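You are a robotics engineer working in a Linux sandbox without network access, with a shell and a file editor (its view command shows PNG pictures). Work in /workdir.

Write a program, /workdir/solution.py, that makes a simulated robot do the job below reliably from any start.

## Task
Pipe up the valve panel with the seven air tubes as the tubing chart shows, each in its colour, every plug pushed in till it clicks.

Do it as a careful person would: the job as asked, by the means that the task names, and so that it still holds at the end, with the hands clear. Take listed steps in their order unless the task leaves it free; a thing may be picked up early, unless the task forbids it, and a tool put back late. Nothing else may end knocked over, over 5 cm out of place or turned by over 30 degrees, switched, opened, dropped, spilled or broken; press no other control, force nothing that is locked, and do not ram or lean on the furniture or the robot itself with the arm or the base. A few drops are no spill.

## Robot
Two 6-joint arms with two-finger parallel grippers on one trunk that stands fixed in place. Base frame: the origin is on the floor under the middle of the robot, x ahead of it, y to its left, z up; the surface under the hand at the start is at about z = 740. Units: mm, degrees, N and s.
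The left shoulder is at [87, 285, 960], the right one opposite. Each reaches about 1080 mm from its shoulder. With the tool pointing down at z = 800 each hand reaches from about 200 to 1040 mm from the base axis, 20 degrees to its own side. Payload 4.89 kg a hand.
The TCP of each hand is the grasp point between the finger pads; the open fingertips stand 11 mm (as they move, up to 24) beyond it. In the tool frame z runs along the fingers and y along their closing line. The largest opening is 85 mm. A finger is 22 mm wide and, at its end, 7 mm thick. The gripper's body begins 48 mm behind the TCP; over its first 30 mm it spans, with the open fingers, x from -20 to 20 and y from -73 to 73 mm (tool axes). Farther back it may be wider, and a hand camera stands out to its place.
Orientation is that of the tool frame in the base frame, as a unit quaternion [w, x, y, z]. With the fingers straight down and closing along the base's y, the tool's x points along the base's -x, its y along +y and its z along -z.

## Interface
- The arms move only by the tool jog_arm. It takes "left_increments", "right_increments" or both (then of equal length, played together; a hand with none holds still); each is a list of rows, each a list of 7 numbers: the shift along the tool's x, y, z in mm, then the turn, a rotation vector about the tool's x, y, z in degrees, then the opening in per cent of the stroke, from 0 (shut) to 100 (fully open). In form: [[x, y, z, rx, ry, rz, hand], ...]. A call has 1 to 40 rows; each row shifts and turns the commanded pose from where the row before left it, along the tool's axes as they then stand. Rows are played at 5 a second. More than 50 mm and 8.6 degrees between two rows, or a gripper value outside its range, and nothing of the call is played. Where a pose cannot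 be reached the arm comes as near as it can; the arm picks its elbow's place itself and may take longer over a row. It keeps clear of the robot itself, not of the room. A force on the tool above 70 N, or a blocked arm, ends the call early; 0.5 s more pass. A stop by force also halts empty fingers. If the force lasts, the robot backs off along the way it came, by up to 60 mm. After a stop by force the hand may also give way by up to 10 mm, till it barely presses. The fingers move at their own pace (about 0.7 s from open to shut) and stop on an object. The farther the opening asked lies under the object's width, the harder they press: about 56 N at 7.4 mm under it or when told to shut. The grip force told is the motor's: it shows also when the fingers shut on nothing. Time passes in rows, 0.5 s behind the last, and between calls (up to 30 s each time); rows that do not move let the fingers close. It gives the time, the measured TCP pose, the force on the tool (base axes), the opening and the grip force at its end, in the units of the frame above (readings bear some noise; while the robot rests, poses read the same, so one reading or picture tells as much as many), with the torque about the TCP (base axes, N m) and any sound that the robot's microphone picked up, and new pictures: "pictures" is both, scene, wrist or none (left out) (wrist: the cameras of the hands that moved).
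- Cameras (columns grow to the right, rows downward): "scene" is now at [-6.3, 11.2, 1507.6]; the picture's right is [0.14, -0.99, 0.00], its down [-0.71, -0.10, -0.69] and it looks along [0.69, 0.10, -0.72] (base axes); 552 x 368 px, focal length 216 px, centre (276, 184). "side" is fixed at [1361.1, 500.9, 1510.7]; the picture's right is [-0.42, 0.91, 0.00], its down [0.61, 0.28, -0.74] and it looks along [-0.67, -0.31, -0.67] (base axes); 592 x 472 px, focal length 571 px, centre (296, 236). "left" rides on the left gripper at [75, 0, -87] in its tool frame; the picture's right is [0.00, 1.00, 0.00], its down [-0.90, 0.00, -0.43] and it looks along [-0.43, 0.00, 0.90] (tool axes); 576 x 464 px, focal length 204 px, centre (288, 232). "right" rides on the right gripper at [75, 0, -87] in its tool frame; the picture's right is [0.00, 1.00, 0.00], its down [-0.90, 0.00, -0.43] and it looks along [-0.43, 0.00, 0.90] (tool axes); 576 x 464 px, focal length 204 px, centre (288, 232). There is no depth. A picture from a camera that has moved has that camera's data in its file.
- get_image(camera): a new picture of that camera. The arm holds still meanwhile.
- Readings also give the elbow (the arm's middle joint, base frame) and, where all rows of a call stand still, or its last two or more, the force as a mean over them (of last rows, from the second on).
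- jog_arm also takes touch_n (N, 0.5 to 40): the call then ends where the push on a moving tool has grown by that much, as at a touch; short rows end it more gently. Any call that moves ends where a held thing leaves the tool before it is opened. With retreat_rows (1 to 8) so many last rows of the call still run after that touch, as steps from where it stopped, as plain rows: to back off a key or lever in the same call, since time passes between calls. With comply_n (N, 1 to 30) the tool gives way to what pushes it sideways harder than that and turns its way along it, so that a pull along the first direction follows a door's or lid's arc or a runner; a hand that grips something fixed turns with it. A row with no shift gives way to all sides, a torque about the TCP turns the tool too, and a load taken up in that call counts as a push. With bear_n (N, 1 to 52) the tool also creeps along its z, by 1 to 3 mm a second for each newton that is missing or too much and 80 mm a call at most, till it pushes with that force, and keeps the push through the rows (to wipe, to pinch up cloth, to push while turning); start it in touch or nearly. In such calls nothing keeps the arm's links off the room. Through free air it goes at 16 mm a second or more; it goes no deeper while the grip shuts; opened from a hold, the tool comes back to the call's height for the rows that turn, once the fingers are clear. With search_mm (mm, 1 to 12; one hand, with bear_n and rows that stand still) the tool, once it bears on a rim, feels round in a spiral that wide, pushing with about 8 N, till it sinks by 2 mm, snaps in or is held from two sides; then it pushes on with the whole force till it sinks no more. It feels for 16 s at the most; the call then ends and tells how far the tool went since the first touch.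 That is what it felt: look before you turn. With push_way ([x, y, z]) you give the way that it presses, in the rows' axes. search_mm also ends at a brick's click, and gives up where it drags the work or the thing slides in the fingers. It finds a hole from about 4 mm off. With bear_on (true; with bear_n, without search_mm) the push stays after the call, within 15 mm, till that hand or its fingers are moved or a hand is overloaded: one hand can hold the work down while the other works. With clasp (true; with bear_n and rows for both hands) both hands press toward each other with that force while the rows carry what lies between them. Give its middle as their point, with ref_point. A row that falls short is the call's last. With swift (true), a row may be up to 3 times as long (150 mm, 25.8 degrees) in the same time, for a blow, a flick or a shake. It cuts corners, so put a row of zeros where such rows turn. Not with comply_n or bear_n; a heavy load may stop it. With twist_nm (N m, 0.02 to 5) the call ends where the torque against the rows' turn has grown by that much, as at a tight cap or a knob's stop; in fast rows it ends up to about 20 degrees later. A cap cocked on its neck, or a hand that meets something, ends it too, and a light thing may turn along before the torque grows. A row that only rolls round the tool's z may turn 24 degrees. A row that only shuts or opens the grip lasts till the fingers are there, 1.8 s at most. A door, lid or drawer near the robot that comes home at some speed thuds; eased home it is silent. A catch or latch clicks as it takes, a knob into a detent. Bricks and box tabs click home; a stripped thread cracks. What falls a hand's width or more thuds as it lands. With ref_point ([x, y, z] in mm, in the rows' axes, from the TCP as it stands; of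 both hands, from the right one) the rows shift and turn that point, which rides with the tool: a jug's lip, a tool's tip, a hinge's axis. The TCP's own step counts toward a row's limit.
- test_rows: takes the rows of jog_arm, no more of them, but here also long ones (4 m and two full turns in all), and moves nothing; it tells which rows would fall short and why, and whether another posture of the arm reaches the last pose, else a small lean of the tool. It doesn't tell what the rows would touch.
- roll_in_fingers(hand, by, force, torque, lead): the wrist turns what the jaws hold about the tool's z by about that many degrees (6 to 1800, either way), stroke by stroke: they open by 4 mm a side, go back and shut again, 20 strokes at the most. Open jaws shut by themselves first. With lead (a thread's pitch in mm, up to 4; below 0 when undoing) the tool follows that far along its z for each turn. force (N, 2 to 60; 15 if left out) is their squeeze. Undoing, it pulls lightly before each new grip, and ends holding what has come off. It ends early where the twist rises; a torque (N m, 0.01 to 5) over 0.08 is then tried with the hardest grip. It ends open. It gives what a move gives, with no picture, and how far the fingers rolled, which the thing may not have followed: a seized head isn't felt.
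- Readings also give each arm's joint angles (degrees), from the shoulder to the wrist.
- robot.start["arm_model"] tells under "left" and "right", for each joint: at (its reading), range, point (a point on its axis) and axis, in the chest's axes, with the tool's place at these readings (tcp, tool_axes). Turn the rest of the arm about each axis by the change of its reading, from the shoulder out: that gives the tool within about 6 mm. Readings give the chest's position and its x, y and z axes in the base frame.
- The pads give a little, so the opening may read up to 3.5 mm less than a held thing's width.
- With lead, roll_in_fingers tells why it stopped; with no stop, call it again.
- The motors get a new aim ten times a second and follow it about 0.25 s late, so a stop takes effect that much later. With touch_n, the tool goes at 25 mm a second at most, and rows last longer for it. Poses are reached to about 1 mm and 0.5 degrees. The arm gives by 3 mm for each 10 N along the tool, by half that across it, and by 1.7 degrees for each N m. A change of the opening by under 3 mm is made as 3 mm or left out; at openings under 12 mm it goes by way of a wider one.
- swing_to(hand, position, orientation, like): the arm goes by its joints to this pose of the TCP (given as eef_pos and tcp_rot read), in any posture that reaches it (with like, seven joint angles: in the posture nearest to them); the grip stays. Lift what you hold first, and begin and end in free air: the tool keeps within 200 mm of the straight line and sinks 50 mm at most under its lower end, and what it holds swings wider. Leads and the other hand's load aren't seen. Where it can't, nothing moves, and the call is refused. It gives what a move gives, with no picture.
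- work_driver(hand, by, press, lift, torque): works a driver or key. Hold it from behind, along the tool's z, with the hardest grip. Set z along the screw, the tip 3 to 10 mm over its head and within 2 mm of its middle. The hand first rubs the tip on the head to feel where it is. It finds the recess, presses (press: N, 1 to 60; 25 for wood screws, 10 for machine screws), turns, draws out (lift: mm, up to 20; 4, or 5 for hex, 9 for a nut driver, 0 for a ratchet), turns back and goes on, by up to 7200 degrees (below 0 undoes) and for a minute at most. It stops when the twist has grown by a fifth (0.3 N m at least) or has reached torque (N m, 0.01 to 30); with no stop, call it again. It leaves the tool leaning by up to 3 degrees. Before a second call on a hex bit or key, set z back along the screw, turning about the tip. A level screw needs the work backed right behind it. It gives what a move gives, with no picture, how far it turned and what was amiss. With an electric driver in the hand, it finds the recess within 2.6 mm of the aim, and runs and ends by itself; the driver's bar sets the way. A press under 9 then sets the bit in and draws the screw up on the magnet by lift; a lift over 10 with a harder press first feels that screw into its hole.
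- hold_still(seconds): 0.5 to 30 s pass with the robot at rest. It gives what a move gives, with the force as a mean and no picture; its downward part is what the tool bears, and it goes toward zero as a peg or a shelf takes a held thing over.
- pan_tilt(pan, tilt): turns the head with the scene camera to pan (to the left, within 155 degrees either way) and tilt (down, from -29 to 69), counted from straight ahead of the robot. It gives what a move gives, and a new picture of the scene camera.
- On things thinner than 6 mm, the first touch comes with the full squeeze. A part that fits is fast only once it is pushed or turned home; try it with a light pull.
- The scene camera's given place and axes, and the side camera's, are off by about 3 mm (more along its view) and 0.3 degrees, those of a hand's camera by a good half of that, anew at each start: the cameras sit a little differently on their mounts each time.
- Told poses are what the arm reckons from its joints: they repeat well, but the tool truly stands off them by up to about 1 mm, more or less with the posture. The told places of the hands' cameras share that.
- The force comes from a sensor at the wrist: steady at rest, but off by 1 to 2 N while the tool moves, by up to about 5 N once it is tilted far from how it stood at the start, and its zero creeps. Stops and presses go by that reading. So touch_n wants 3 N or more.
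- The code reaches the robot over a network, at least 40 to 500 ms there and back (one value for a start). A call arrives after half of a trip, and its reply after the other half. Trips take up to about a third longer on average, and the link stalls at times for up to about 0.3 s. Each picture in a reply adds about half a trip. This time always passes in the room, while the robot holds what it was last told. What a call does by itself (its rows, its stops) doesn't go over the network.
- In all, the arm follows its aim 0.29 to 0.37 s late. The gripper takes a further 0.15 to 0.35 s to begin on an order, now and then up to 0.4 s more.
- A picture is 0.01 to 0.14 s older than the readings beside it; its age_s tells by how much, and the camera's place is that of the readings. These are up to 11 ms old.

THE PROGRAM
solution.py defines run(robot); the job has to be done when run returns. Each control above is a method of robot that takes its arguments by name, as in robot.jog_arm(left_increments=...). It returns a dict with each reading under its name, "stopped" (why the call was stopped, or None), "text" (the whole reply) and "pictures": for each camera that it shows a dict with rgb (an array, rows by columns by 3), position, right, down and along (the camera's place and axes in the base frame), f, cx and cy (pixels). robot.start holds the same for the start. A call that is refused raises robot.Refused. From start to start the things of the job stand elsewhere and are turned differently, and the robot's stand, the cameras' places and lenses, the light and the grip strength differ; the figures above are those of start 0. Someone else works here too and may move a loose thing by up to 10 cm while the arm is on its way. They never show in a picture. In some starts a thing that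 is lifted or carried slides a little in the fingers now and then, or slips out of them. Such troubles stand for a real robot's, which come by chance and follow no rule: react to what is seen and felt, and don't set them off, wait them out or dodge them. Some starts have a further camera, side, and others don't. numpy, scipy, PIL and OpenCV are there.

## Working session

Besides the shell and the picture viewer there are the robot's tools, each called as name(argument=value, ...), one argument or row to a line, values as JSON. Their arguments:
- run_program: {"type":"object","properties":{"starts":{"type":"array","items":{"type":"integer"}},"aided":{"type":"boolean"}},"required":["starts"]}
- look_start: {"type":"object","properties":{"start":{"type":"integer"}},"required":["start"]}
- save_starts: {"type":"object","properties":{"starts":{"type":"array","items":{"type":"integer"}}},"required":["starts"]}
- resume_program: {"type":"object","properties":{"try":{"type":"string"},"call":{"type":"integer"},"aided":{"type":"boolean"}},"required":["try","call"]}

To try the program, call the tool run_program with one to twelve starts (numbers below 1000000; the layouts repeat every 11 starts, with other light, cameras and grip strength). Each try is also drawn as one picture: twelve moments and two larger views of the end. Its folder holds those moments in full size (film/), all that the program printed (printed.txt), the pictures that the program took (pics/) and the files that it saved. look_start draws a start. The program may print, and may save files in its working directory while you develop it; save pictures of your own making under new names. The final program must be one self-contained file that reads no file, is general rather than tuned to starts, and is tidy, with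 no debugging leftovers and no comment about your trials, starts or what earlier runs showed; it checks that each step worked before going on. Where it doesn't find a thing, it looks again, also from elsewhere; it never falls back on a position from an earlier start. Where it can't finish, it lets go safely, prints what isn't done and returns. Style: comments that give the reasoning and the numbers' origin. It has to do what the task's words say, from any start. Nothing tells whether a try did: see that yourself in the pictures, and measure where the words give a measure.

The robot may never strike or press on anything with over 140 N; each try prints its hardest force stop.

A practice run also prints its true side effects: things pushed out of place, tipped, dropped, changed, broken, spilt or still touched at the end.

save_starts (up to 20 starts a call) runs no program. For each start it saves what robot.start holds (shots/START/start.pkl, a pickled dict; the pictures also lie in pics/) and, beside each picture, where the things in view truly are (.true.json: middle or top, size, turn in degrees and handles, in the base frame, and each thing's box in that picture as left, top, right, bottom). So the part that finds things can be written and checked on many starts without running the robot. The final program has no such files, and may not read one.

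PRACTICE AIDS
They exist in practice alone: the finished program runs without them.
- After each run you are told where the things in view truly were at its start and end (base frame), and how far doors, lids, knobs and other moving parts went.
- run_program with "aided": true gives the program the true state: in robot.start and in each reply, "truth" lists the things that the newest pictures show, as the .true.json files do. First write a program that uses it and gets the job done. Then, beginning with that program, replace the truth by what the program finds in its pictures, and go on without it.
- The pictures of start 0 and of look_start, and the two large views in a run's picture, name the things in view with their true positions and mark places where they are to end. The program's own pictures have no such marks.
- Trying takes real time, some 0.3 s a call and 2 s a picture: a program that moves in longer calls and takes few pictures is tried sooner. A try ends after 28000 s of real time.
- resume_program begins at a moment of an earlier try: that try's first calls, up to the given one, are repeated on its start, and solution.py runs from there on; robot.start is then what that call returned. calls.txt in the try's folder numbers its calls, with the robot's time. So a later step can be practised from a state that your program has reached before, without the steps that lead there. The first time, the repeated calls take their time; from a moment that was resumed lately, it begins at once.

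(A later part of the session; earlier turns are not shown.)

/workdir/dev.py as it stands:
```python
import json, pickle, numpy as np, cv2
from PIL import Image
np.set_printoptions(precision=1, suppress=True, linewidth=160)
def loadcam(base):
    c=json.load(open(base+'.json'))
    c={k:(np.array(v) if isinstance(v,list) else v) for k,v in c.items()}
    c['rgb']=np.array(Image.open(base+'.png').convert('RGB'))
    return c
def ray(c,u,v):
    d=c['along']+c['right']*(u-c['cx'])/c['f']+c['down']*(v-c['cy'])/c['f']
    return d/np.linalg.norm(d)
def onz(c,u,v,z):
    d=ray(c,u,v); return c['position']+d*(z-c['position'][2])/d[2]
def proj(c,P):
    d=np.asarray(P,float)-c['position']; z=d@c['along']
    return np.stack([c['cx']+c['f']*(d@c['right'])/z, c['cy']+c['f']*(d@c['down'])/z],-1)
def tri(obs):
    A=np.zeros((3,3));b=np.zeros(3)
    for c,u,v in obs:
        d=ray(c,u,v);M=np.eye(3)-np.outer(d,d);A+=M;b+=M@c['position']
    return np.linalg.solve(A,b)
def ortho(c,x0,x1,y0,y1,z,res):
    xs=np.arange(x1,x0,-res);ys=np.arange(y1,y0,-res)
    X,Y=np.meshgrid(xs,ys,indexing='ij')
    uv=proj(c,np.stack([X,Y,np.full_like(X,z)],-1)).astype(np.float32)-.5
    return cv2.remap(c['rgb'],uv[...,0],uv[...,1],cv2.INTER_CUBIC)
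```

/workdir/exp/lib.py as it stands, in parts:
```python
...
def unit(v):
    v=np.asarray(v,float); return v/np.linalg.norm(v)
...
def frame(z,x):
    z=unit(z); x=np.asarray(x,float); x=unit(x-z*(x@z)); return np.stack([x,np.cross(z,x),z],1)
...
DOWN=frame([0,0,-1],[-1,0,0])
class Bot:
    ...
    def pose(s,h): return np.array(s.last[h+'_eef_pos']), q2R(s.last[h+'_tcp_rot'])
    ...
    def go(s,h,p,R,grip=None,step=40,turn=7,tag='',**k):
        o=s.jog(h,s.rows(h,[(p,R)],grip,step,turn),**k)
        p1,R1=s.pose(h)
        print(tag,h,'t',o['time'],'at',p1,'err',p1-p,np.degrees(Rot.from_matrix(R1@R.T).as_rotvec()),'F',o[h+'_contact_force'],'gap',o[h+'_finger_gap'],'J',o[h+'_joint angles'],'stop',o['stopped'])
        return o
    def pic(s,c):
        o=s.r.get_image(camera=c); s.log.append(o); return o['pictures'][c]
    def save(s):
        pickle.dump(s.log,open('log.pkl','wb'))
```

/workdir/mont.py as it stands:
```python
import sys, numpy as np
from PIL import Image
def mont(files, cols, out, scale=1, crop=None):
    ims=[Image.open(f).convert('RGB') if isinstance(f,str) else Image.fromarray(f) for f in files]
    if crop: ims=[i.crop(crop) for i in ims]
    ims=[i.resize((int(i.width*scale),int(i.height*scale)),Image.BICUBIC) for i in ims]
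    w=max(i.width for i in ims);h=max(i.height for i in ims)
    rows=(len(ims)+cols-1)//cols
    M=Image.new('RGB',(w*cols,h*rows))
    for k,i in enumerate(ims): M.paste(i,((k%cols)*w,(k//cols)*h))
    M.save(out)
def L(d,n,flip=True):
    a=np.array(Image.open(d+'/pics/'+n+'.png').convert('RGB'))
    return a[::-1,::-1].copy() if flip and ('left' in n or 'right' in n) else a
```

View /workdir/v/a.png

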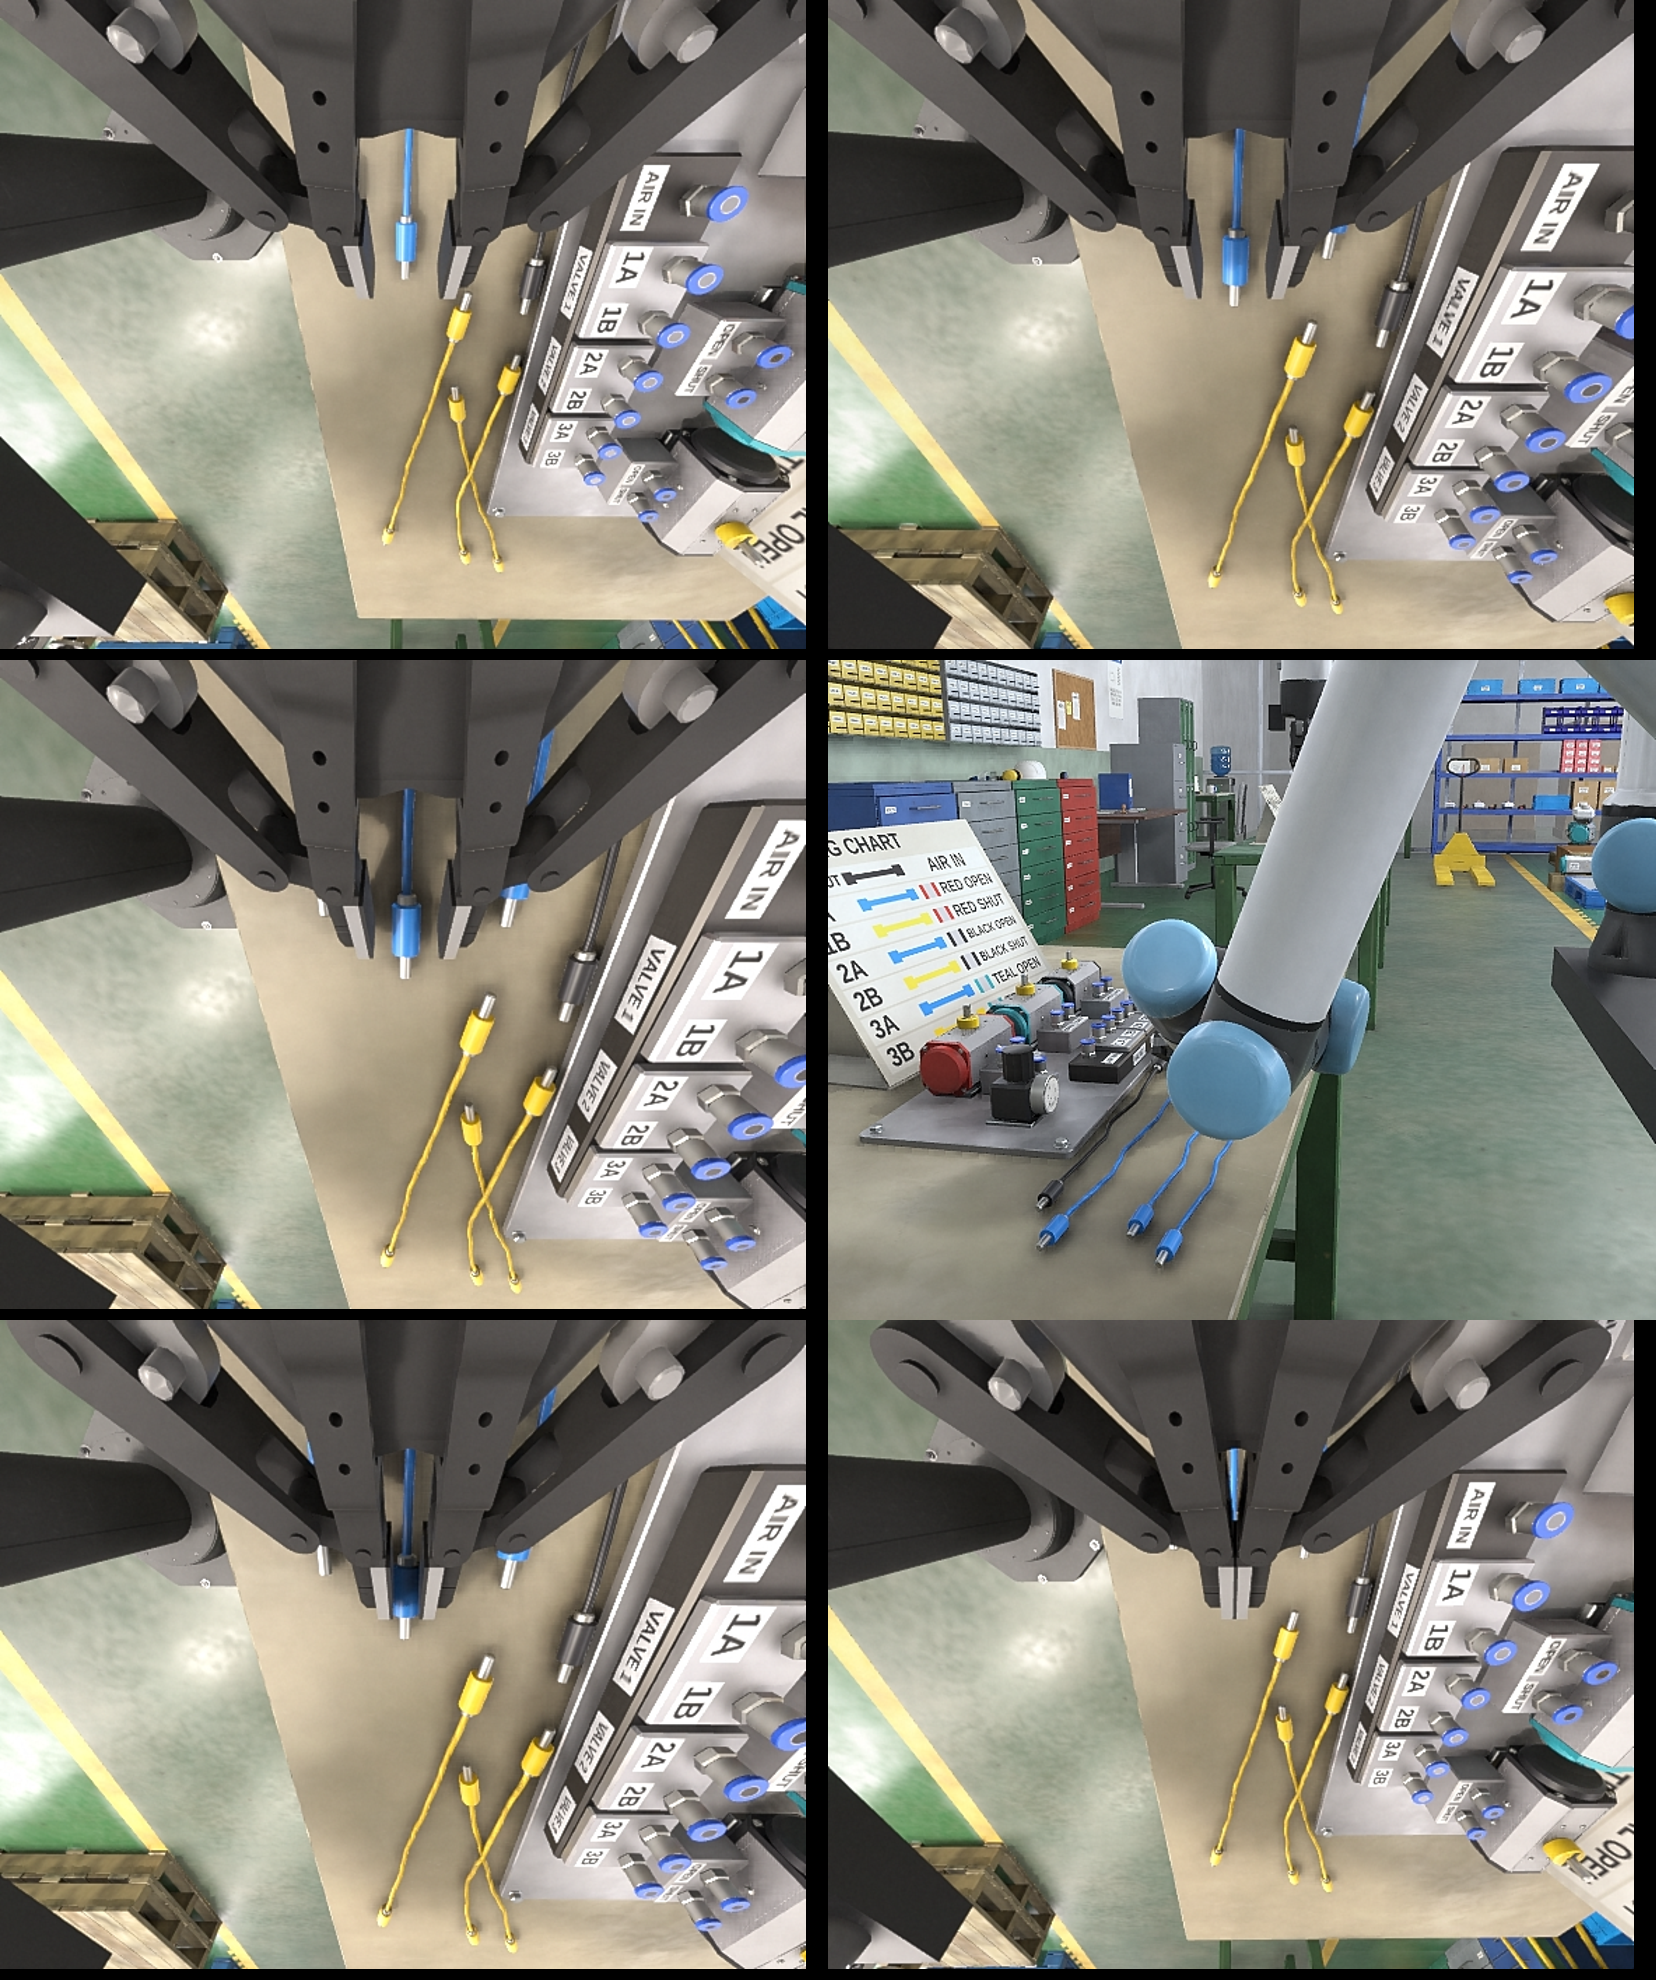

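```bash
cd /workdir; cat > exp/e3.py <<'E'
Z=np.array([0,0,1.])
def tilt(d,al):
    al=np.radians(al); return frame(unit(d)*np.cos(al)-Z*np.sin(al),Z+unit(d)*.5)
def run(robot):
    b=Bot(robot)
    h='left'
    b.go('right',[560,-450,1050],DOWN)
    for al,g in ((90,15),(90,35),(60,15),(45,15),(35,15),(35,35),(28,15)):
        R=tilt([0,-1,0],al)
        b.go(h,[540,-60,785],R,grip=g)
        b.go(h,[540,-60,770],R,grip=g)
        o=b.go(h,[540,-60,750],R,step=1,touch_n=4,tag=f'touch {al} {g}')
        o=b.r.hold_still(seconds=0.6); b.last=o; print('   hold',o[h+'_eef_pos'],o[h+'_contact_force'],o[h+'_finger_gap'])
        b.go(h,[540,-60,785],R)
    c=np.array([584.,-3,746.5]); d=unit([0.0,-1,0])
    R=tilt(d,35)
    p=np.array([584,18,763.])
    b.go(h,p+Z*30,R,grip=30)
    b.go(h,p+Z*5,R,grip=30)
    b.go(h,p-Z*10,R,step=1,touch_n=4,pictures='wrist')
    o=b.go(h,b.pose(h)[0],R,grip=0,pictures='wrist'); print(o['text'][:300])
    p=b.pose(h)[0]
    b.go(h,p+Z*10,R,step=2,pictures='wrist')
    b.go(h,p+Z*60,R,step=10,pictures='wrist'); b.pic('side')
    b.go(h,p+Z*160+[0,60,0],R,step=20,pictures='wrist'); b.pic('side')
    b.go(h,p+Z*300+[0,150,0],R,step=20,pictures='wrist'); b.pic('side')
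    b.save()
E
cat exp/lib.py exp/e3.py > solution.py
```

```text
(no output)
```

run_program(
  starts=[1],
  aided=true,
)

```text
start 1: the program ran to its end; ended at 77 s after 47 calls; force stops 0; side effects: air line blue d b is still touched; picture: runs/004_start1/film.png
truly, at the start (base frame, mm): black air tube middle [673.0, 137.0, 743.0]; black tube plug middle [673.0, 304.0, 746.0], turned -93.0 degrees; black tube plug middle [673.0, -30.0, 746.0], turned -24.0 degrees; blue air tube middle [640.0, 191.0, 743.0]; blue tube plug middle [648.0, 358.0, 746.0], turned -156.0 degrees; blue tube plug middle [632.0, 24.0, 746.0], turned -16.0 degrees; yellow air tube middle [674.0, -300.0, 743.0]; yellow tube plug middle [631.0, -139.0, 746.0], turned 5.0 degrees; yellow tube plug middle [723.0, -460.0, 746.0], turned -155.0 degrees; blue air tube middle [587.0, 164.0, 743.0]; blue tube plug middle [590.0, 331.0, 746.0], turned -154.0 degrees; blue tube plug middle [584.0, -3.0, 746.0], turned -15.0 degrees; yellow air tube middle [595.0, -214.0, 743.0]; yellow tube plug middle [626.0, -50.0, 746.0], turned -24.0 degrees; yellow tube plug middle [564.0, -378.0, 746.0], turned -179.0 degrees; blue air tube middle [553.0, 196.0, 743.0]
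truly, at the end (base frame, mm): black air tube middle [673.0, 137.0, 743.0]; black tube plug middle [673.0, 304.0, 746.0], turned -93.0 degrees; black tube plug middle [673.0, -30.0, 746.0], turned -24.0 degrees; blue air tube middle [640.0, 191.0, 743.0]; blue tube plug middle [648.0, 358.0, 746.0], turned -156.0 degrees; blue tube plug middle [632.0, 24.0, 746.0], turned -16.0 degrees; yellow air tube middle [674.0, -300.0, 743.0]; yellow tube plug middle [631.0, -139.0, 746.0], turned 5.0 degrees; yellow tube plug middle [723.0, -460.0, 746.0], turned -155.0 degrees; blue air tube middle [585.0, 221.0, 924.0]; blue tube plug middle [585.0, 236.0, 759.0], turned -90.0 degrees; blue tube plug middle [584.0, 147.0, 1045.0], turned 94.0 degrees; yellow air tube middle [595.0, -214.0, 743.0]; yellow tube plug middle [626.0, -50.0, 746.0], turned -24.0 degrees; yellow tube plug middle [564.0, -378.0, 746.0], turned -179.0 degrees; blue air tube middle [553.0, 196.0, 743.0]
14.8, 50.7, 0.0, 112.5, 189.0, 31.2, 119.7] stop None
 left t 53.6 at [539.9 -60.  770.5] err [-0.1  0.   0.5] [ 0.2   0.18 -0.01] F [-0.1, 0.9, 0.6] gap 13.3 J [14.9, 52.5, 0.0, 112.0, 190.1, 31.6, 119.6] stop None
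touch 28 15 left t 57.0 at [539.5 -59.9 760.6] err [-0.5  0.1 10.6] [0.02 0.   0.  ] F [-0.3, 1.1, 1.3] gap 12.7 J [14.9, 54.0, 0.0, 111.5, 191.3, 31.4, 119.6] stop stopped in row 13 (left hand): the force on the tool changed by as much as was asked; the commanded pose now lies on the row's line, as far along as the tool got
   hold [539.5, -59.9, 760.6] [-0.3, 1.4, 1.0] 12.7
 left t 59.4 at [540.6 -60.4 784.8] err [ 0.6 -0.4 -0.2] [-0.12 -0.03 -0.36] F [-0.2, 0.4, -0.1] gap 13.3 J [14.8, 50.5, 0.0, 112.3, 188.1, 31.2, 118.8] stop None
 left t 60.9 at [583.3  18.5 793.1] err [-0.7  0.5  0.1] [-0.12 -0.11  0.15] F [-0.1, 0.4, -0.1] gap 26.0 J [7.4, 42.8, 0.0, 113.5, 167.1, 35.6, 103.1] stop None
 left t 62.0 at [584.5  17.6 768.3] err [ 0.5 -0.4  0.3] [ 0.02 -0.18  0.18] F [-0.2, 0.6, 0.5] gap 26.0 J [7.5, 46.2, 0.0, 112.7, 169.8, 35.8, 103.2] stop None
 left t 64.8 at [584.4  18.1 761.9] err [0.4 0.1 8.9] [ 0.02 -0.03  0.11] F [-0.1, 0.1, 1.6] gap 26.0 J [7.4, 47.0, 0.0, 112.6, 170.4, 35.7, 103.1] stop stopped in row 10 (left hand): the force on the tool changed by as much as was asked; the commanded pose now lies on the row's line, as far along as the tool got
 left t 66.7 at [584.4  18.1 762.1] err [0.  0.  0.2] [-0.02 -0.08 -0.32] F [-0.8, 0.6, 1.1] gap 12.7 J [7.4, 46.9, 0.0, 112.4, 169.4, 35.6, 102.2] stop None
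time: 66.7
left_eef_pos: [584.4, 18.1, 762.1]
left_tcp_rot: [-0.327, -0.625, 0.629, -0.326]
left_contact_force: [-0.8, 0.6, 1.1]
left_ft_torque: [-0.08, -0.08, 0.08]
left_finger_gap: 12.7
left_gripper_force: 51.6
left_joint angles: [7.4, 46.9, 0.0, 112.4, 169.4, 35.6, 102.2]
left_elbow: [367.2, 373.
 left t 68.7 at [584.4  18.1 772. ] err [ 0.   0.  -0.1] [0.02 0.33 0.1 ] F [-0.1, 0.5, -0.7] gap 12.7 J [7.4, 45.6, 0.0, 112.7, 168.6, 35.7, 103.0] stop None
 left t 70.9 at [584.5  18.2 821.8] err [ 0.1  0.1 -0.3] [ 0.02 -0.25  0.04] F [0.3, 0.7, -0.6] gap 12.7 J [7.4, 39.0, 0.0, 113.7, 163.5, 35.8, 102.9] stop None
 left t 73.4 at [584.3  78.  922.9] err [-0.1 -0.1  0.8] [ 0.38  0.1  -0.33] F [-0.1, 0.6, -0.6] gap 12.7 J [1.2, 22.9, 0.0, 115.0, 138.9, 35.4, 91.5] stop None
 left t 76.6 at [ 584.3  168.2 1061.3] err [-0.1  0.1 -0.8] [-0.41 -0.11  0.15] F [-0.2, 0.4, -0.8] gap 12.7 J [-9.0, 7.3, 0.0, 106.9, 101.7, 35.6, 74.6] stop None
```

```bash
cd /workdir; grep -A1 touch runs/004_start1/printed.txt | cut -c1-130; cat >> mont.py <<'E'
import glob,os
def last(d,k,cols=2,scale=1.4,skip=('scene',),out='v/a.png',first=None):
    n=[os.path.basename(f)[:-4] for f in sorted(glob.glob(d+'/pics/*.png'))]
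    n=[x for x in n if not any(s in x for s in skip)]
    n=n[-k:] if first is None else [x for x in n if int(x.split('_')[0])>=first][:k]
    print(n); mont([L(d,x) for x in n],cols,out,scale)
E
python3 -c "
from mont import *
last('runs/004_start1',6)
"
```

```text
touch 90 15 left t 9.3 at [540.5 -59.7 763.6] err [ 0.5  0.3 13.6] [-0.16  0.   -0.16] F [0.0, 0.2, 0.9] gap 12.7 J [33.5, 41.7, 0
   hold [540.6, -59.7, 763.6] [-0.1, 0.2, 0.2] 13.3
--
touch 90 35 left t 17.3 at [540.2 -60.3 762.9] err [ 0.2 -0.3 12.9] [0.   0.   0.32] F [0.4, 0.7, 0.9] gap 29.9 J [33.6, 41.8, 0.0
   hold [540.3, -60.3, 762.9] [0.4, 0.6, 0.1] 29.9
--
touch 60 15 left t 24.6 at [539.6 -59.7 765.8] err [-0.4  0.3 15.8] [-0.33  0.14 -0.12] F [0.1, 0.7, 0.8] gap 12.7 J [23.8, 40.5, 
   hold [539.6, -59.7, 765.8] [0.3, 0.8, 0.4] 12.7
--
touch 45 15 left t 32.2 at [540.3 -60.5 764.2] err [ 0.3 -0.5 14.2] [-0.41  0.03  0.07] F [-0.3, 0.5, 1.5] gap 12.7 J [19.1, 44.9,
   hold [540.4, -60.5, 764.2] [0.1, 0.6, 0.8] 12.7
--
touch 35 15 left t 40.2 at [540.  -59.7 762. ] err [ 0.   0.3 12. ] [-0.38  0.07 -0.04] F [-0.2, 0.4, 1.0] gap 13.3 J [16.4, 49.8,
   hold [540.0, -59.7, 762.0] [-0.2, 0.9, 0.6] 13.3
--
touch 35 35 left t 48.8 at [540.2 -59.6 761.9] err [ 0.2  0.4 11.9] [-0.27  0.04  0.07] F [0.0, 0.6, 1.4] gap 29.9 J [16.4, 49.8, 
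   hold [540.2, -59.6, 761.9] [-0.1, 0.7, 0.5] 29.9
--
touch 28 15 left t 57.0 at [539.5 -59.9 760.6] err [-0.5  0.1 10.6] [0.02 0.   0.  ] F [-0.3, 1.1, 1.3] gap 12.7 J [14.9, 54.0, 0.
   hold [539.5, -59.9, 760.6] [-0.3, 1.4, 1.0] 12.7
['053_left', '055_side', '056_left', '057_side', '058_left', '060_side']
```

View /workdir/v/a.png

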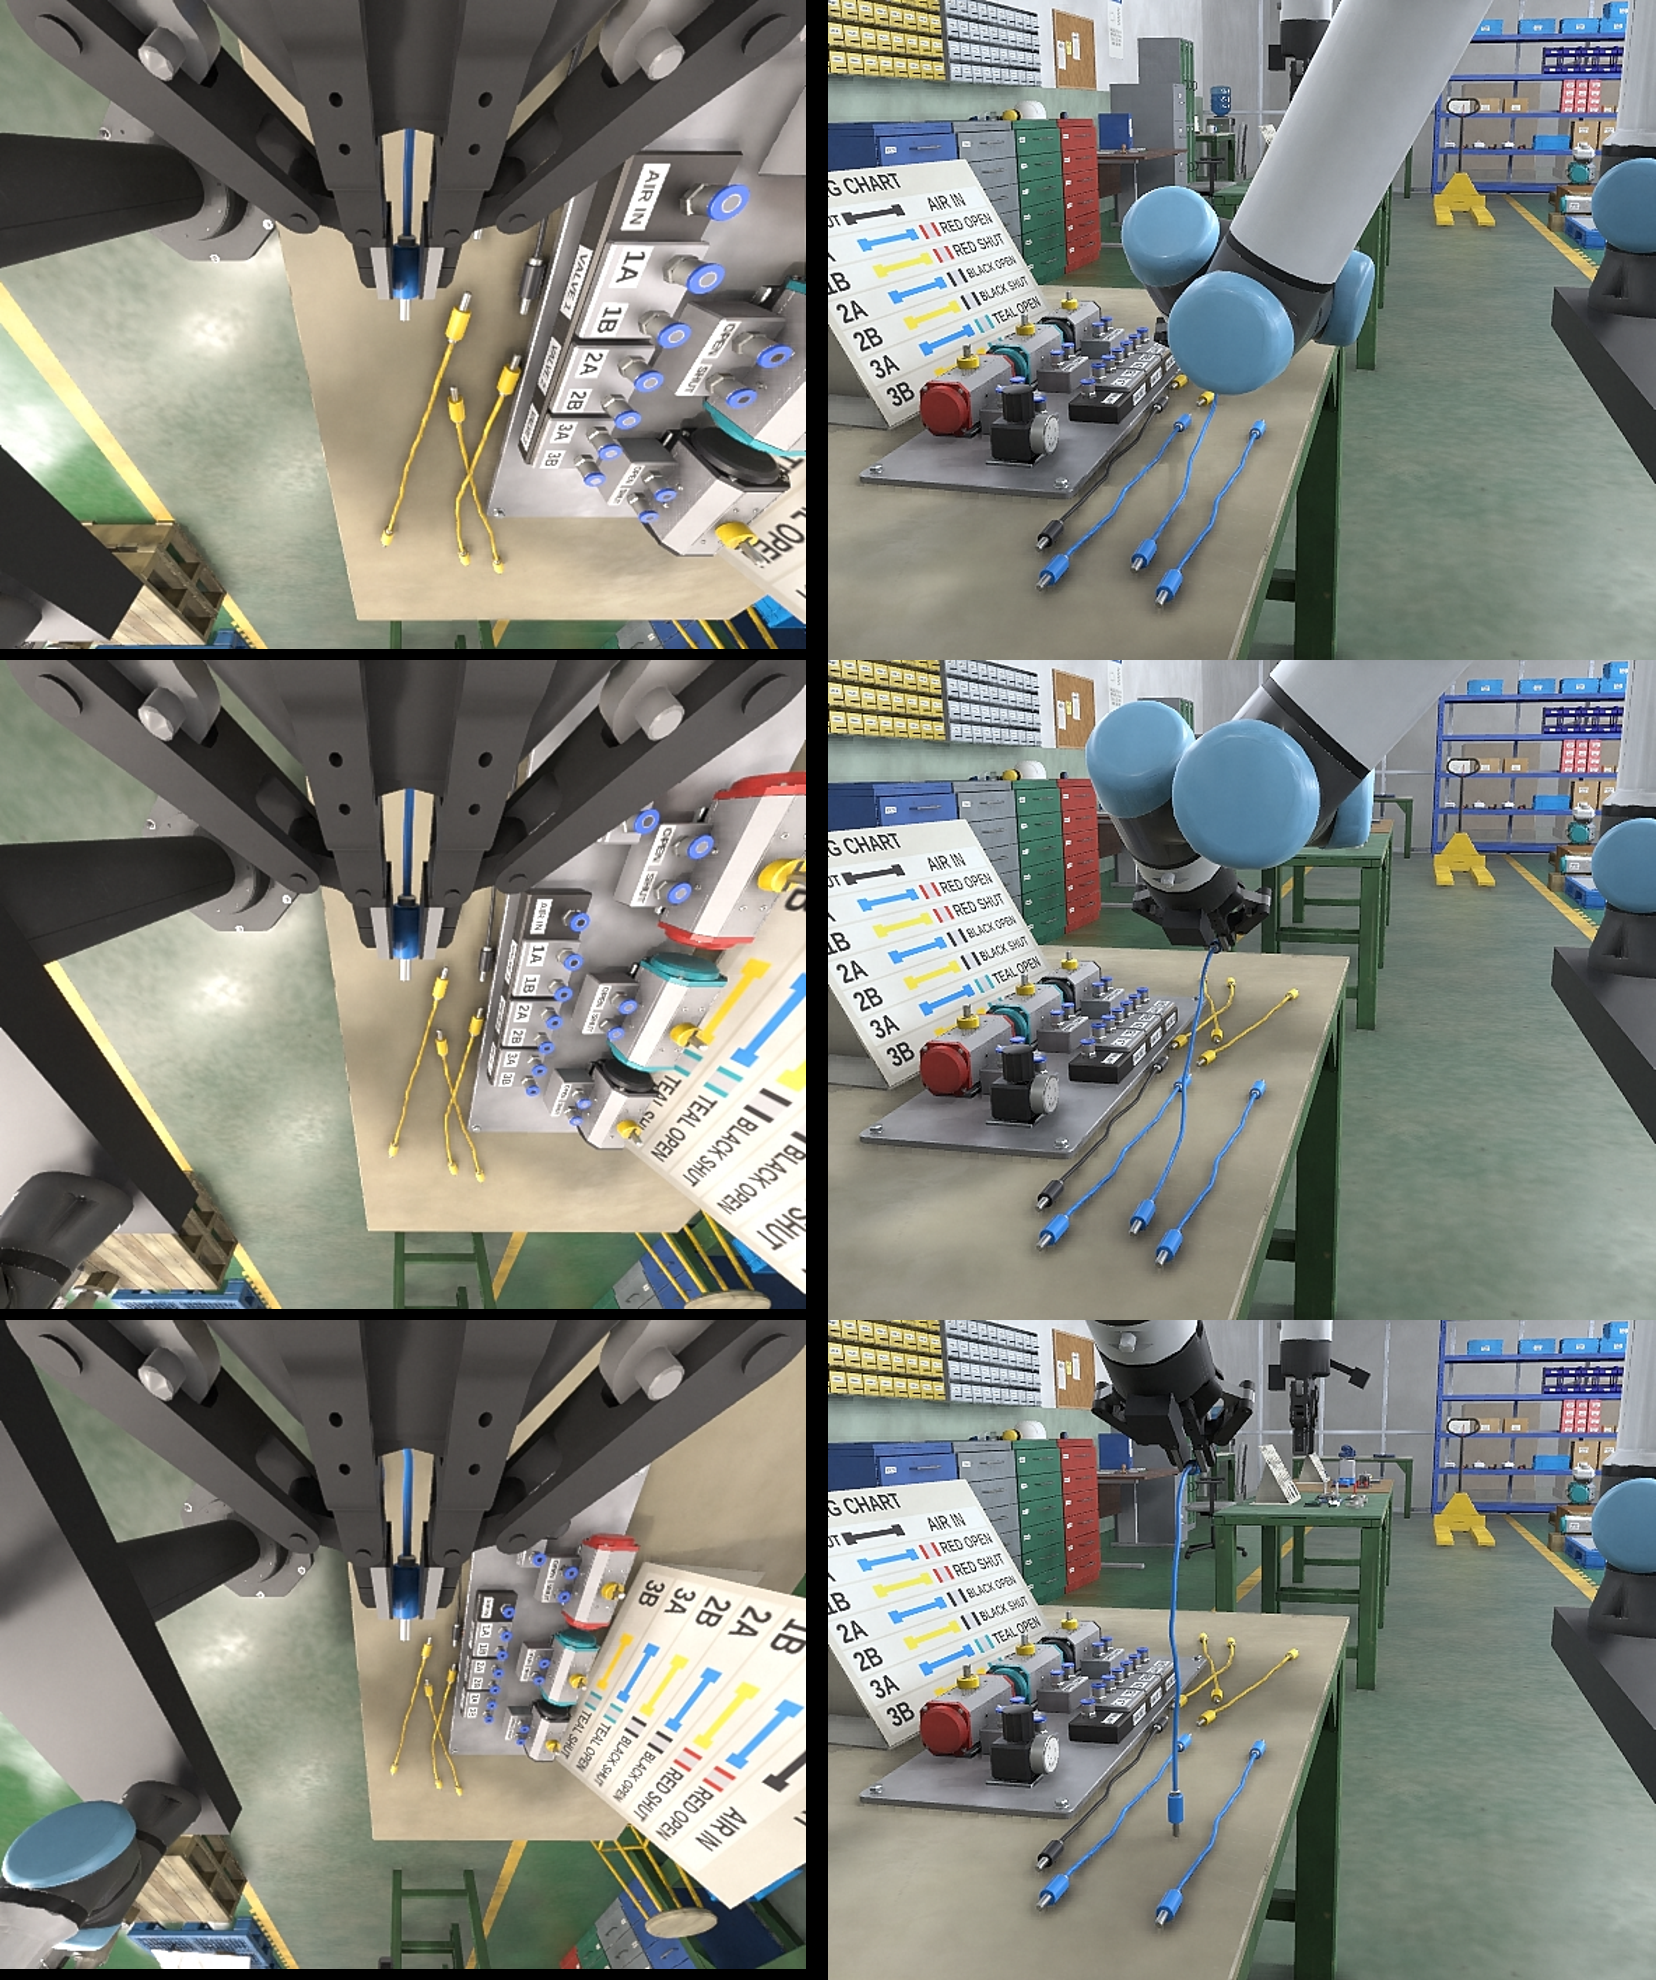

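```bash
cd /workdir; cat > t3.py <<'E'
from dev import *
import sys, glob, scipy.ndimage as N
from scipy.optimize import least_squares
from scipy.spatial.transform import Rotation as Rot
np.set_printoptions(precision=2)
MODEL=np.array([[0,35,-8]]+[[0,-34*i,0] for i in range(6)]+[[24,112,-3.5]]+[[70,y,-2] for y in (95,61,-50,-84,-195,-229)],float)
def rings(c):
    rgb=c['rgb'].astype(np.float32); r,g,b=rgb[...,0],rgb[...,1],rgb[...,2]
    m=(b-np.maximum(r,g)>45)&((g-r)/(b-r+1e-3)<0.34)
    n,lab,st,ce=cv2.connectedComponentsWithStats(m.astype(np.uint8))
    out=[]
    for i in range(1,n):
        if st[i,4]<25: continue
        mm=(lab==i)
        hole=N.binary_fill_holes(mm)&~mm
        if hole.sum()<5: continue
        y,x=np.nonzero(hole); out.append((x.mean()+.5,y.mean()+.5))
    return out
def place(x):
    return MODEL@Rot.from_euler('z',x[3],degrees=True).as_matrix().T+x[:3]
def cam2(c,x):
    M=np.stack([c['right'],c['down'],c['along']],1)
    M2=M@Rot.from_rotvec(np.radians(x[3:6])).as_matrix()
    return dict(c,position=c['position']+M@x[:3],right=M2[:,0],down=M2[:,1],along=M2[:,2],f=c['f']*(1+x[6]/100))
def fit(files):
    cams=[loadcam(f[:-4]) for f in files]; R=[rings(c) for c in cams]
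    pts=np.array([onz(c,u,v,796)[:2] for c,r in zip(cams,R) for u,v in r])
    best=None
    for p in pts:
        for j in range(14):
            for a in range(-8,9,2):
                x=np.array([0,0,797,a],float); x[:2]=p-place(x)[j,:2]
                dd=np.linalg.norm(pts[:,None]-place(x)[None,:,:2],axis=2).min(1)
                s=np.minimum(dd,12).sum()
                if best is None or s<best[0]: best=(s,x)
    x=best[1]; obs=[]
    for k,(c,r) in enumerate(zip(cams,R)):
        for u,v in r:
            dd=np.linalg.norm(place(x)[:,:2]-onz(c,u,v,796)[:2],axis=1)
            if dd.min()<14: obs.append((k,dd.argmin(),u,v))
    def res(x):
        Q=place(x); cs=[cam2(c,x[4:]) for c in cams]
        return np.concatenate([np.ravel([proj(cs[k],Q[j])-[u,v] for k,j,u,v in obs]),x[4:]*[.15,.15,.15,1.5,1.5,1.5,.5]])
    s=least_squares(res,np.r_[x,np.zeros(7)],loss='soft_l1',f_scale=.5)
    print(len(obs),s.x,np.sqrt(np.mean(s.fun**2)))
    return s.x
if __name__=='__main__':
    fit(sorted(glob.glob(sys.argv[1]+'/pics/*_left.png'))[1:])
E
python3 t3.py runs/003_start1; python3 t3.py runs/004_start1;  python3 t3.py runs/002_start0; tail -3 runs/004_start1/calls.txt
```

```text
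35 [738.24  -4.63 795.85  -0.11   0.63   0.5   -0.29  -0.03   0.19   0.01   0.24] 0.20529306371544678
25 [739.46  -5.47 795.91  -0.18  -0.58   0.09   0.21  -0.05   0.15   0.09   0.17] 0.1526978591966832
139 [787.94 145.8  797.12  -0.04   0.01  -1.39  -0.47   0.07  -0.18   0.16  -0.42] 0.20850996346366085
45 73.8 s get_image
46 76.6 s jog_arm
47 76.9 s get_image
```

```bash
cd /workdir; cat >> exp/lib.py <<'E'
Z=np.array([0,0,1.])
def tilt(d,al):
    al=np.radians(al); return frame(unit(d)*np.cos(al)-Z*np.sin(al),Z+unit(d)*.5)
def insR(az,al):
    al=np.radians(al); f=np.array([np.cos(np.radians(az)),np.sin(np.radians(az)),0]); return frame(f*np.sin(al)-Z*np.cos(al),-Z-f),f
def snd(o): 
    print('     keys',[(k,o[k]) for k in o if k not in('text','pictures','truth','stopped','time','chest position','chest axes','head pan, tilt') and not k.startswith(('left_','right_'))])
E
cat > exp/e4.py <<'E'
def run(robot):
    b=Bot(robot); h='left'; b.grip[h]=0
    R,f=insR(0,35)
    port=np.array([738.5,-5,796.5])
    T=port+40.1*Z-15.6*f
    b.go(h,[600,100,1080],R,step=20,turn=5,pictures='both'); b.pic('side')
    b.go(h,T+Z*200+[-80,0,0],R,step=20,pictures='wrist'); b.pic('side')
    b.go(h,T+Z*60,R,step=20,pictures='wrist'); b.pic('side')
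    b.go(h,T+Z*8,R,step=10,pictures='wrist'); b.pic('side')
    for i in range(12):
        o=b.go(h,T+Z*(3-2*i),R,step=2,pictures='wrist' if i in(1,4,7,11) else 'none'); snd(o)
        if o[h+'_contact_force'][2]>45: break
    print(o['text'])
    b.pic('left')
    b.pic('side')
    b.save()
E
cat exp/lib.py exp/e4.py > solution.py
```

```text
(no output)
```

resume_program(
  try="004_start1",
  call=47,
  aided=true,
)

```text
start 1: the program ran to its end; ended at 110 s after 22 calls; force stops 0; side effects: air line blue d b is still touched; picture: runs/005_start1/film.png
truly, at the start (base frame, mm): black air tube middle [673.0, 137.0, 743.0]; black tube plug middle [673.0, 304.0, 746.0], turned -93.0 degrees; black tube plug middle [673.0, -30.0, 746.0], turned -24.0 degrees; blue air tube middle [640.0, 191.0, 743.0]; blue tube plug middle [648.0, 358.0, 746.0], turned -156.0 degrees; blue tube plug middle [632.0, 24.0, 746.0], turned -16.0 degrees; yellow air tube middle [674.0, -300.0, 743.0]; yellow tube plug middle [631.0, -139.0, 746.0], turned 5.0 degrees; yellow tube plug middle [723.0, -460.0, 746.0], turned -155.0 degrees; blue air tube middle [587.0, 164.0, 743.0]; blue tube plug middle [590.0, 331.0, 746.0], turned -154.0 degrees; blue tube plug middle [584.0, -3.0, 746.0], turned -15.0 degrees; yellow air tube middle [595.0, -214.0, 743.0]; yellow tube plug middle [626.0, -50.0, 746.0], turned -24.0 degrees; yellow tube plug middle [564.0, -378.0, 746.0], turned -179.0 degrees; blue air tube middle [553.0, 196.0, 743.0]
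truly, at the end (base frame, mm): black air tube middle [658.0, 137.0, 743.0]; black tube plug middle [674.0, 303.0, 747.0], turned -5.0 degrees; black tube plug middle [670.0, -28.0, 747.0], turned -166.0 degrees; blue air tube middle [640.0, 191.0, 743.0]; blue tube plug middle [648.0, 358.0, 746.0], turned -156.0 degrees; blue tube plug middle [632.0, 24.0, 746.0], turned -16.0 degrees; yellow air tube middle [674.0, -300.0, 743.0]; yellow tube plug middle [631.0, -139.0, 746.0], turned 5.0 degrees; yellow tube plug middle [723.0, -460.0, 746.0], turned -155.0 degrees; blue air tube middle [763.0, 54.0, 796.0]; blue tube plug middle [665.0, 47.0, 748.0], turned -57.0 degrees; blue tube plug middle [738.0, -3.0, 803.0], turned 180.0 degrees; yellow air tube middle [595.0, -214.0, 743.0]; yellow tube plug middle [626.0, -50.0, 746.0], turned -24.0 degrees; yellow tube plug middle [564.0, -378.0, 746.0], turned -179.0 degrees; blue air tube middle [553.0, 196.0, 743.0]
.6 at [724.2  -4.8 835.8] err [1.3 0.2 6.2] [-0.14 -1.25  0.07] F [-4.0, 4.2, 26.4] gap 12.7 J [27.6, 45.5, 0.0, 90.5, 168.9, 105.8, 23.1] stop None
     keys [("left joints allow a turn about the tool's z of", [190.0, -150.0])]
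 left t 102.7 at [723.9  -4.8 828.8] err [1.  0.2 1.2] [ 0.29 -0.28 -0.15] F [-1.6, 6.6, 28.0] gap 12.7 J [27.6, 46.0, 0.0, 90.2, 168.2, 105.6, 22.9] stop None
     keys [("left joints allow a turn about the tool's z of", [190.0, -150.0])]
 left t 103.9 at [723.7  -4.8 828.5] err [0.8 0.2 2.9] [ 0.18 -0.64  0.18] F [0.4, 7.1, 32.9] gap 12.7 J [27.7, 46.1, 0.0, 90.2, 168.5, 105.9, 23.2] stop None
     keys [("left joints allow a turn about the tool's z of", [190.0, -150.0])]
 left t 105.5 at [723.   -4.5 825.1] err [0.1 0.5 1.5] [-0.36 -0.02  0.01] F [-0.6, 7.1, 34.6] gap 12.7 J [27.4, 46.1, 0.0, 90.4, 168.4, 105.1, 23.2] stop None
     keys [("left joints allow a turn about the tool's z of", [190.0, -150.0])]
 left t 106.8 at [722.8  -4.6 824. ] err [-0.1  0.4  2.4] [ 0.22 -0.02  0.07] F [-0.8, 9.8, 39.9] gap 12.7 J [27.6, 46.3, 0.0, 90.1, 168.1, 105.6, 23.2] stop None
     keys [("left joints allow a turn about the tool's z of", [190.0, -150.0])]
 left t 108.3 at [722.4  -4.4 817.5] err [-0.5  0.6 -2.1] [0.22 0.09 0.07] F [0.3, 9.3, 36.6] gap 12.7 J [27.6, 46.9, 0.0, 90.1, 168.6, 105.6, 23.1] stop None
     keys [("left joints allow a turn about the tool's z of", [190.0, -150.0]), ('heard', 'snap')]
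 left t 109.4 at [722.5  -4.3 817.5] err [-0.4  0.7 -0.1] [0.11 0.31 0.03] F [-0.2, 9.2, 36.3] gap 12.7 J [27.5, 46.9, 0.0, 90.1, 168.5, 105.4, 23.2] stop None
     keys [("left joints allow a turn about the tool's z of", [190.0, -150.0])]
time: 109.4
left_eef_pos: [722.5, -4.3, 817.5]
left_tcp_rot: [0.298, 0.0, 0.954, 0.001]
left_contact_force: [-0.2, 9.2, 36.3]
left_ft_torque: [0.32, -0.51, 0.12]
left_finger_gap: 12.7
left_gripper_force: 51.2
left_joint angles: [27.5, 46.9, 0.0, 90.1, 168.5, 105.4, 23.2]
left_elbow: [331.9, 269.9, 1250.9]
right_eef_pos: [559.4, -449.9, 1050.5]
right_tcp_rot: [0.0, 0.0, 1.0, 0.001]
right_contact_force: [-0.1, 0.0, 0.3]
right_ft_torque: [-0.01, -0.02, 0.0]
right_finger_gap: 85.3
right_gripper_force: 0.0
right_joint angles: [-19.0, 0.3, 0.0, 103.4, 103.7, 89.9, -18.9]
right_elbow: [64.9, -414.0, 1385.0]
left joints allow a turn about the tool's z of: [190.0, -150.0]
chest position: [-0.9, 0.3, 960.0]
chest axes: [[1.0, 0.0, 0.001], [0.0, 1.0, -0.0002], [-0.001, 0.0002, 1.0]]
head pan, tilt: [0.1, 48.4]
```

```bash
cd /workdir; head -22 runs/005_start1/printed.txt | grep -v keys | cut -c1-130; python3 -c "
from mont import *
last('runs/005_start1',8,first=1,scale=1.1,cols=2)
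last('runs/005_start1',6,out='v/b.png')
"
```

```text
 left t 83.0 at [ 600.1  100.3 1079.2] err [ 0.1  0.3 -0.8] [0.29 0.09 0.21] F [1.2, 0.7, -2.1] gap 12.7 J [23.5, 7.2, 0.0, 106.5,
 left t 85.8 at [ 642.5   -5.2 1036.8] err [-0.4 -0.2  0.2] [-0.15 -0.06 -0.29] F [1.1, 0.4, -1.4] gap 12.7 J [31.1, 22.1, 0.0, 93
 left t 89.0 at [723.5  -4.2 896.4] err [ 0.6  0.8 -0.2] [-0.1  -0.02  0.33] F [1.1, -0.1, -1.9] gap 12.7 J [27.5, 39.6, 0.0, 89.2
 left t 91.5 at [722.9  -4.9 845.1] err [0.  0.1 0.5] [-0.07 -0.02 -0.14] F [1.4, 0.4, -1.1] gap 12.7 J [27.5, 44.2, 0.0, 90.2, 16
 left t 93.5 at [722.9  -4.7 840. ] err [0.  0.3 0.4] [-0.07  0.09 -0.14] F [1.3, 0.1, -1.3] gap 12.7 J [27.5, 44.7, 0.0, 90.3, 16
 left t 94.8 at [722.4  -5.1 836.8] err [-0.5 -0.1 -0.8] [0.4  0.09 0.25] F [1.2, 0.1, -1.7] gap 12.7 J [27.8, 45.0, 0.0, 90.1, 16
 left t 96.0 at [722.7  -4.9 836.8] err [-0.2  0.1  1.2] [-0.04  0.09 -0.25] F [-0.7, 0.5, 0.8] gap 12.7 J [27.5, 44.9, 0.0, 90.3,
 left t 97.3 at [722.4  -5.  836.6] err [-0.5  0.   3. ] [-0.1  -0.17  0.33] F [-2.7, 1.2, 6.8] gap 12.7 J [27.7, 45.0, 0.0, 90.3,
 left t 98.8 at [722.2  -4.8 836.4] err [-0.7  0.2  4.8] [-0.03 -0.38  0.11] F [-4.3, 2.7, 15.9] gap 12.7 J [27.6, 45.1, 0.0, 90.5
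 left t 100.6 at [724.2  -4.8 835.8] err [1.3 0.2 6.2] [-0.14 -1.25  0.07] F [-4.0, 4.2, 26.4] gap 12.7 J [27.6, 45.5, 0.0, 90.5, 
 left t 102.7 at [723.9  -4.8 828.8] err [1.  0.2 1.2] [ 0.29 -0.28 -0.15] F [-1.6, 6.6, 28.0] gap 12.7 J [27.6, 46.0, 0.0, 90.2, 
 left t 103.9 at [723.7  -4.8 828.5] err [0.8 0.2 2.9] [ 0.18 -0.64  0.18] F [0.4, 7.1, 32.9] gap 12.7 J [27.7, 46.1, 0.0, 90.2, 1
 left t 105.5 at [723.   -4.5 825.1] err [0.1 0.5 1.5] [-0.36 -0.02  0.01] F [-0.6, 7.1, 34.6] gap 12.7 J [27.4, 46.1, 0.0, 90.4, 
['061_side', '062_left', '063_side', '064_left', '065_side', '066_left', '068_side', '069_left']
['072_left', '076_left', '080_left', '085_left', '086_left', '087_side']
```

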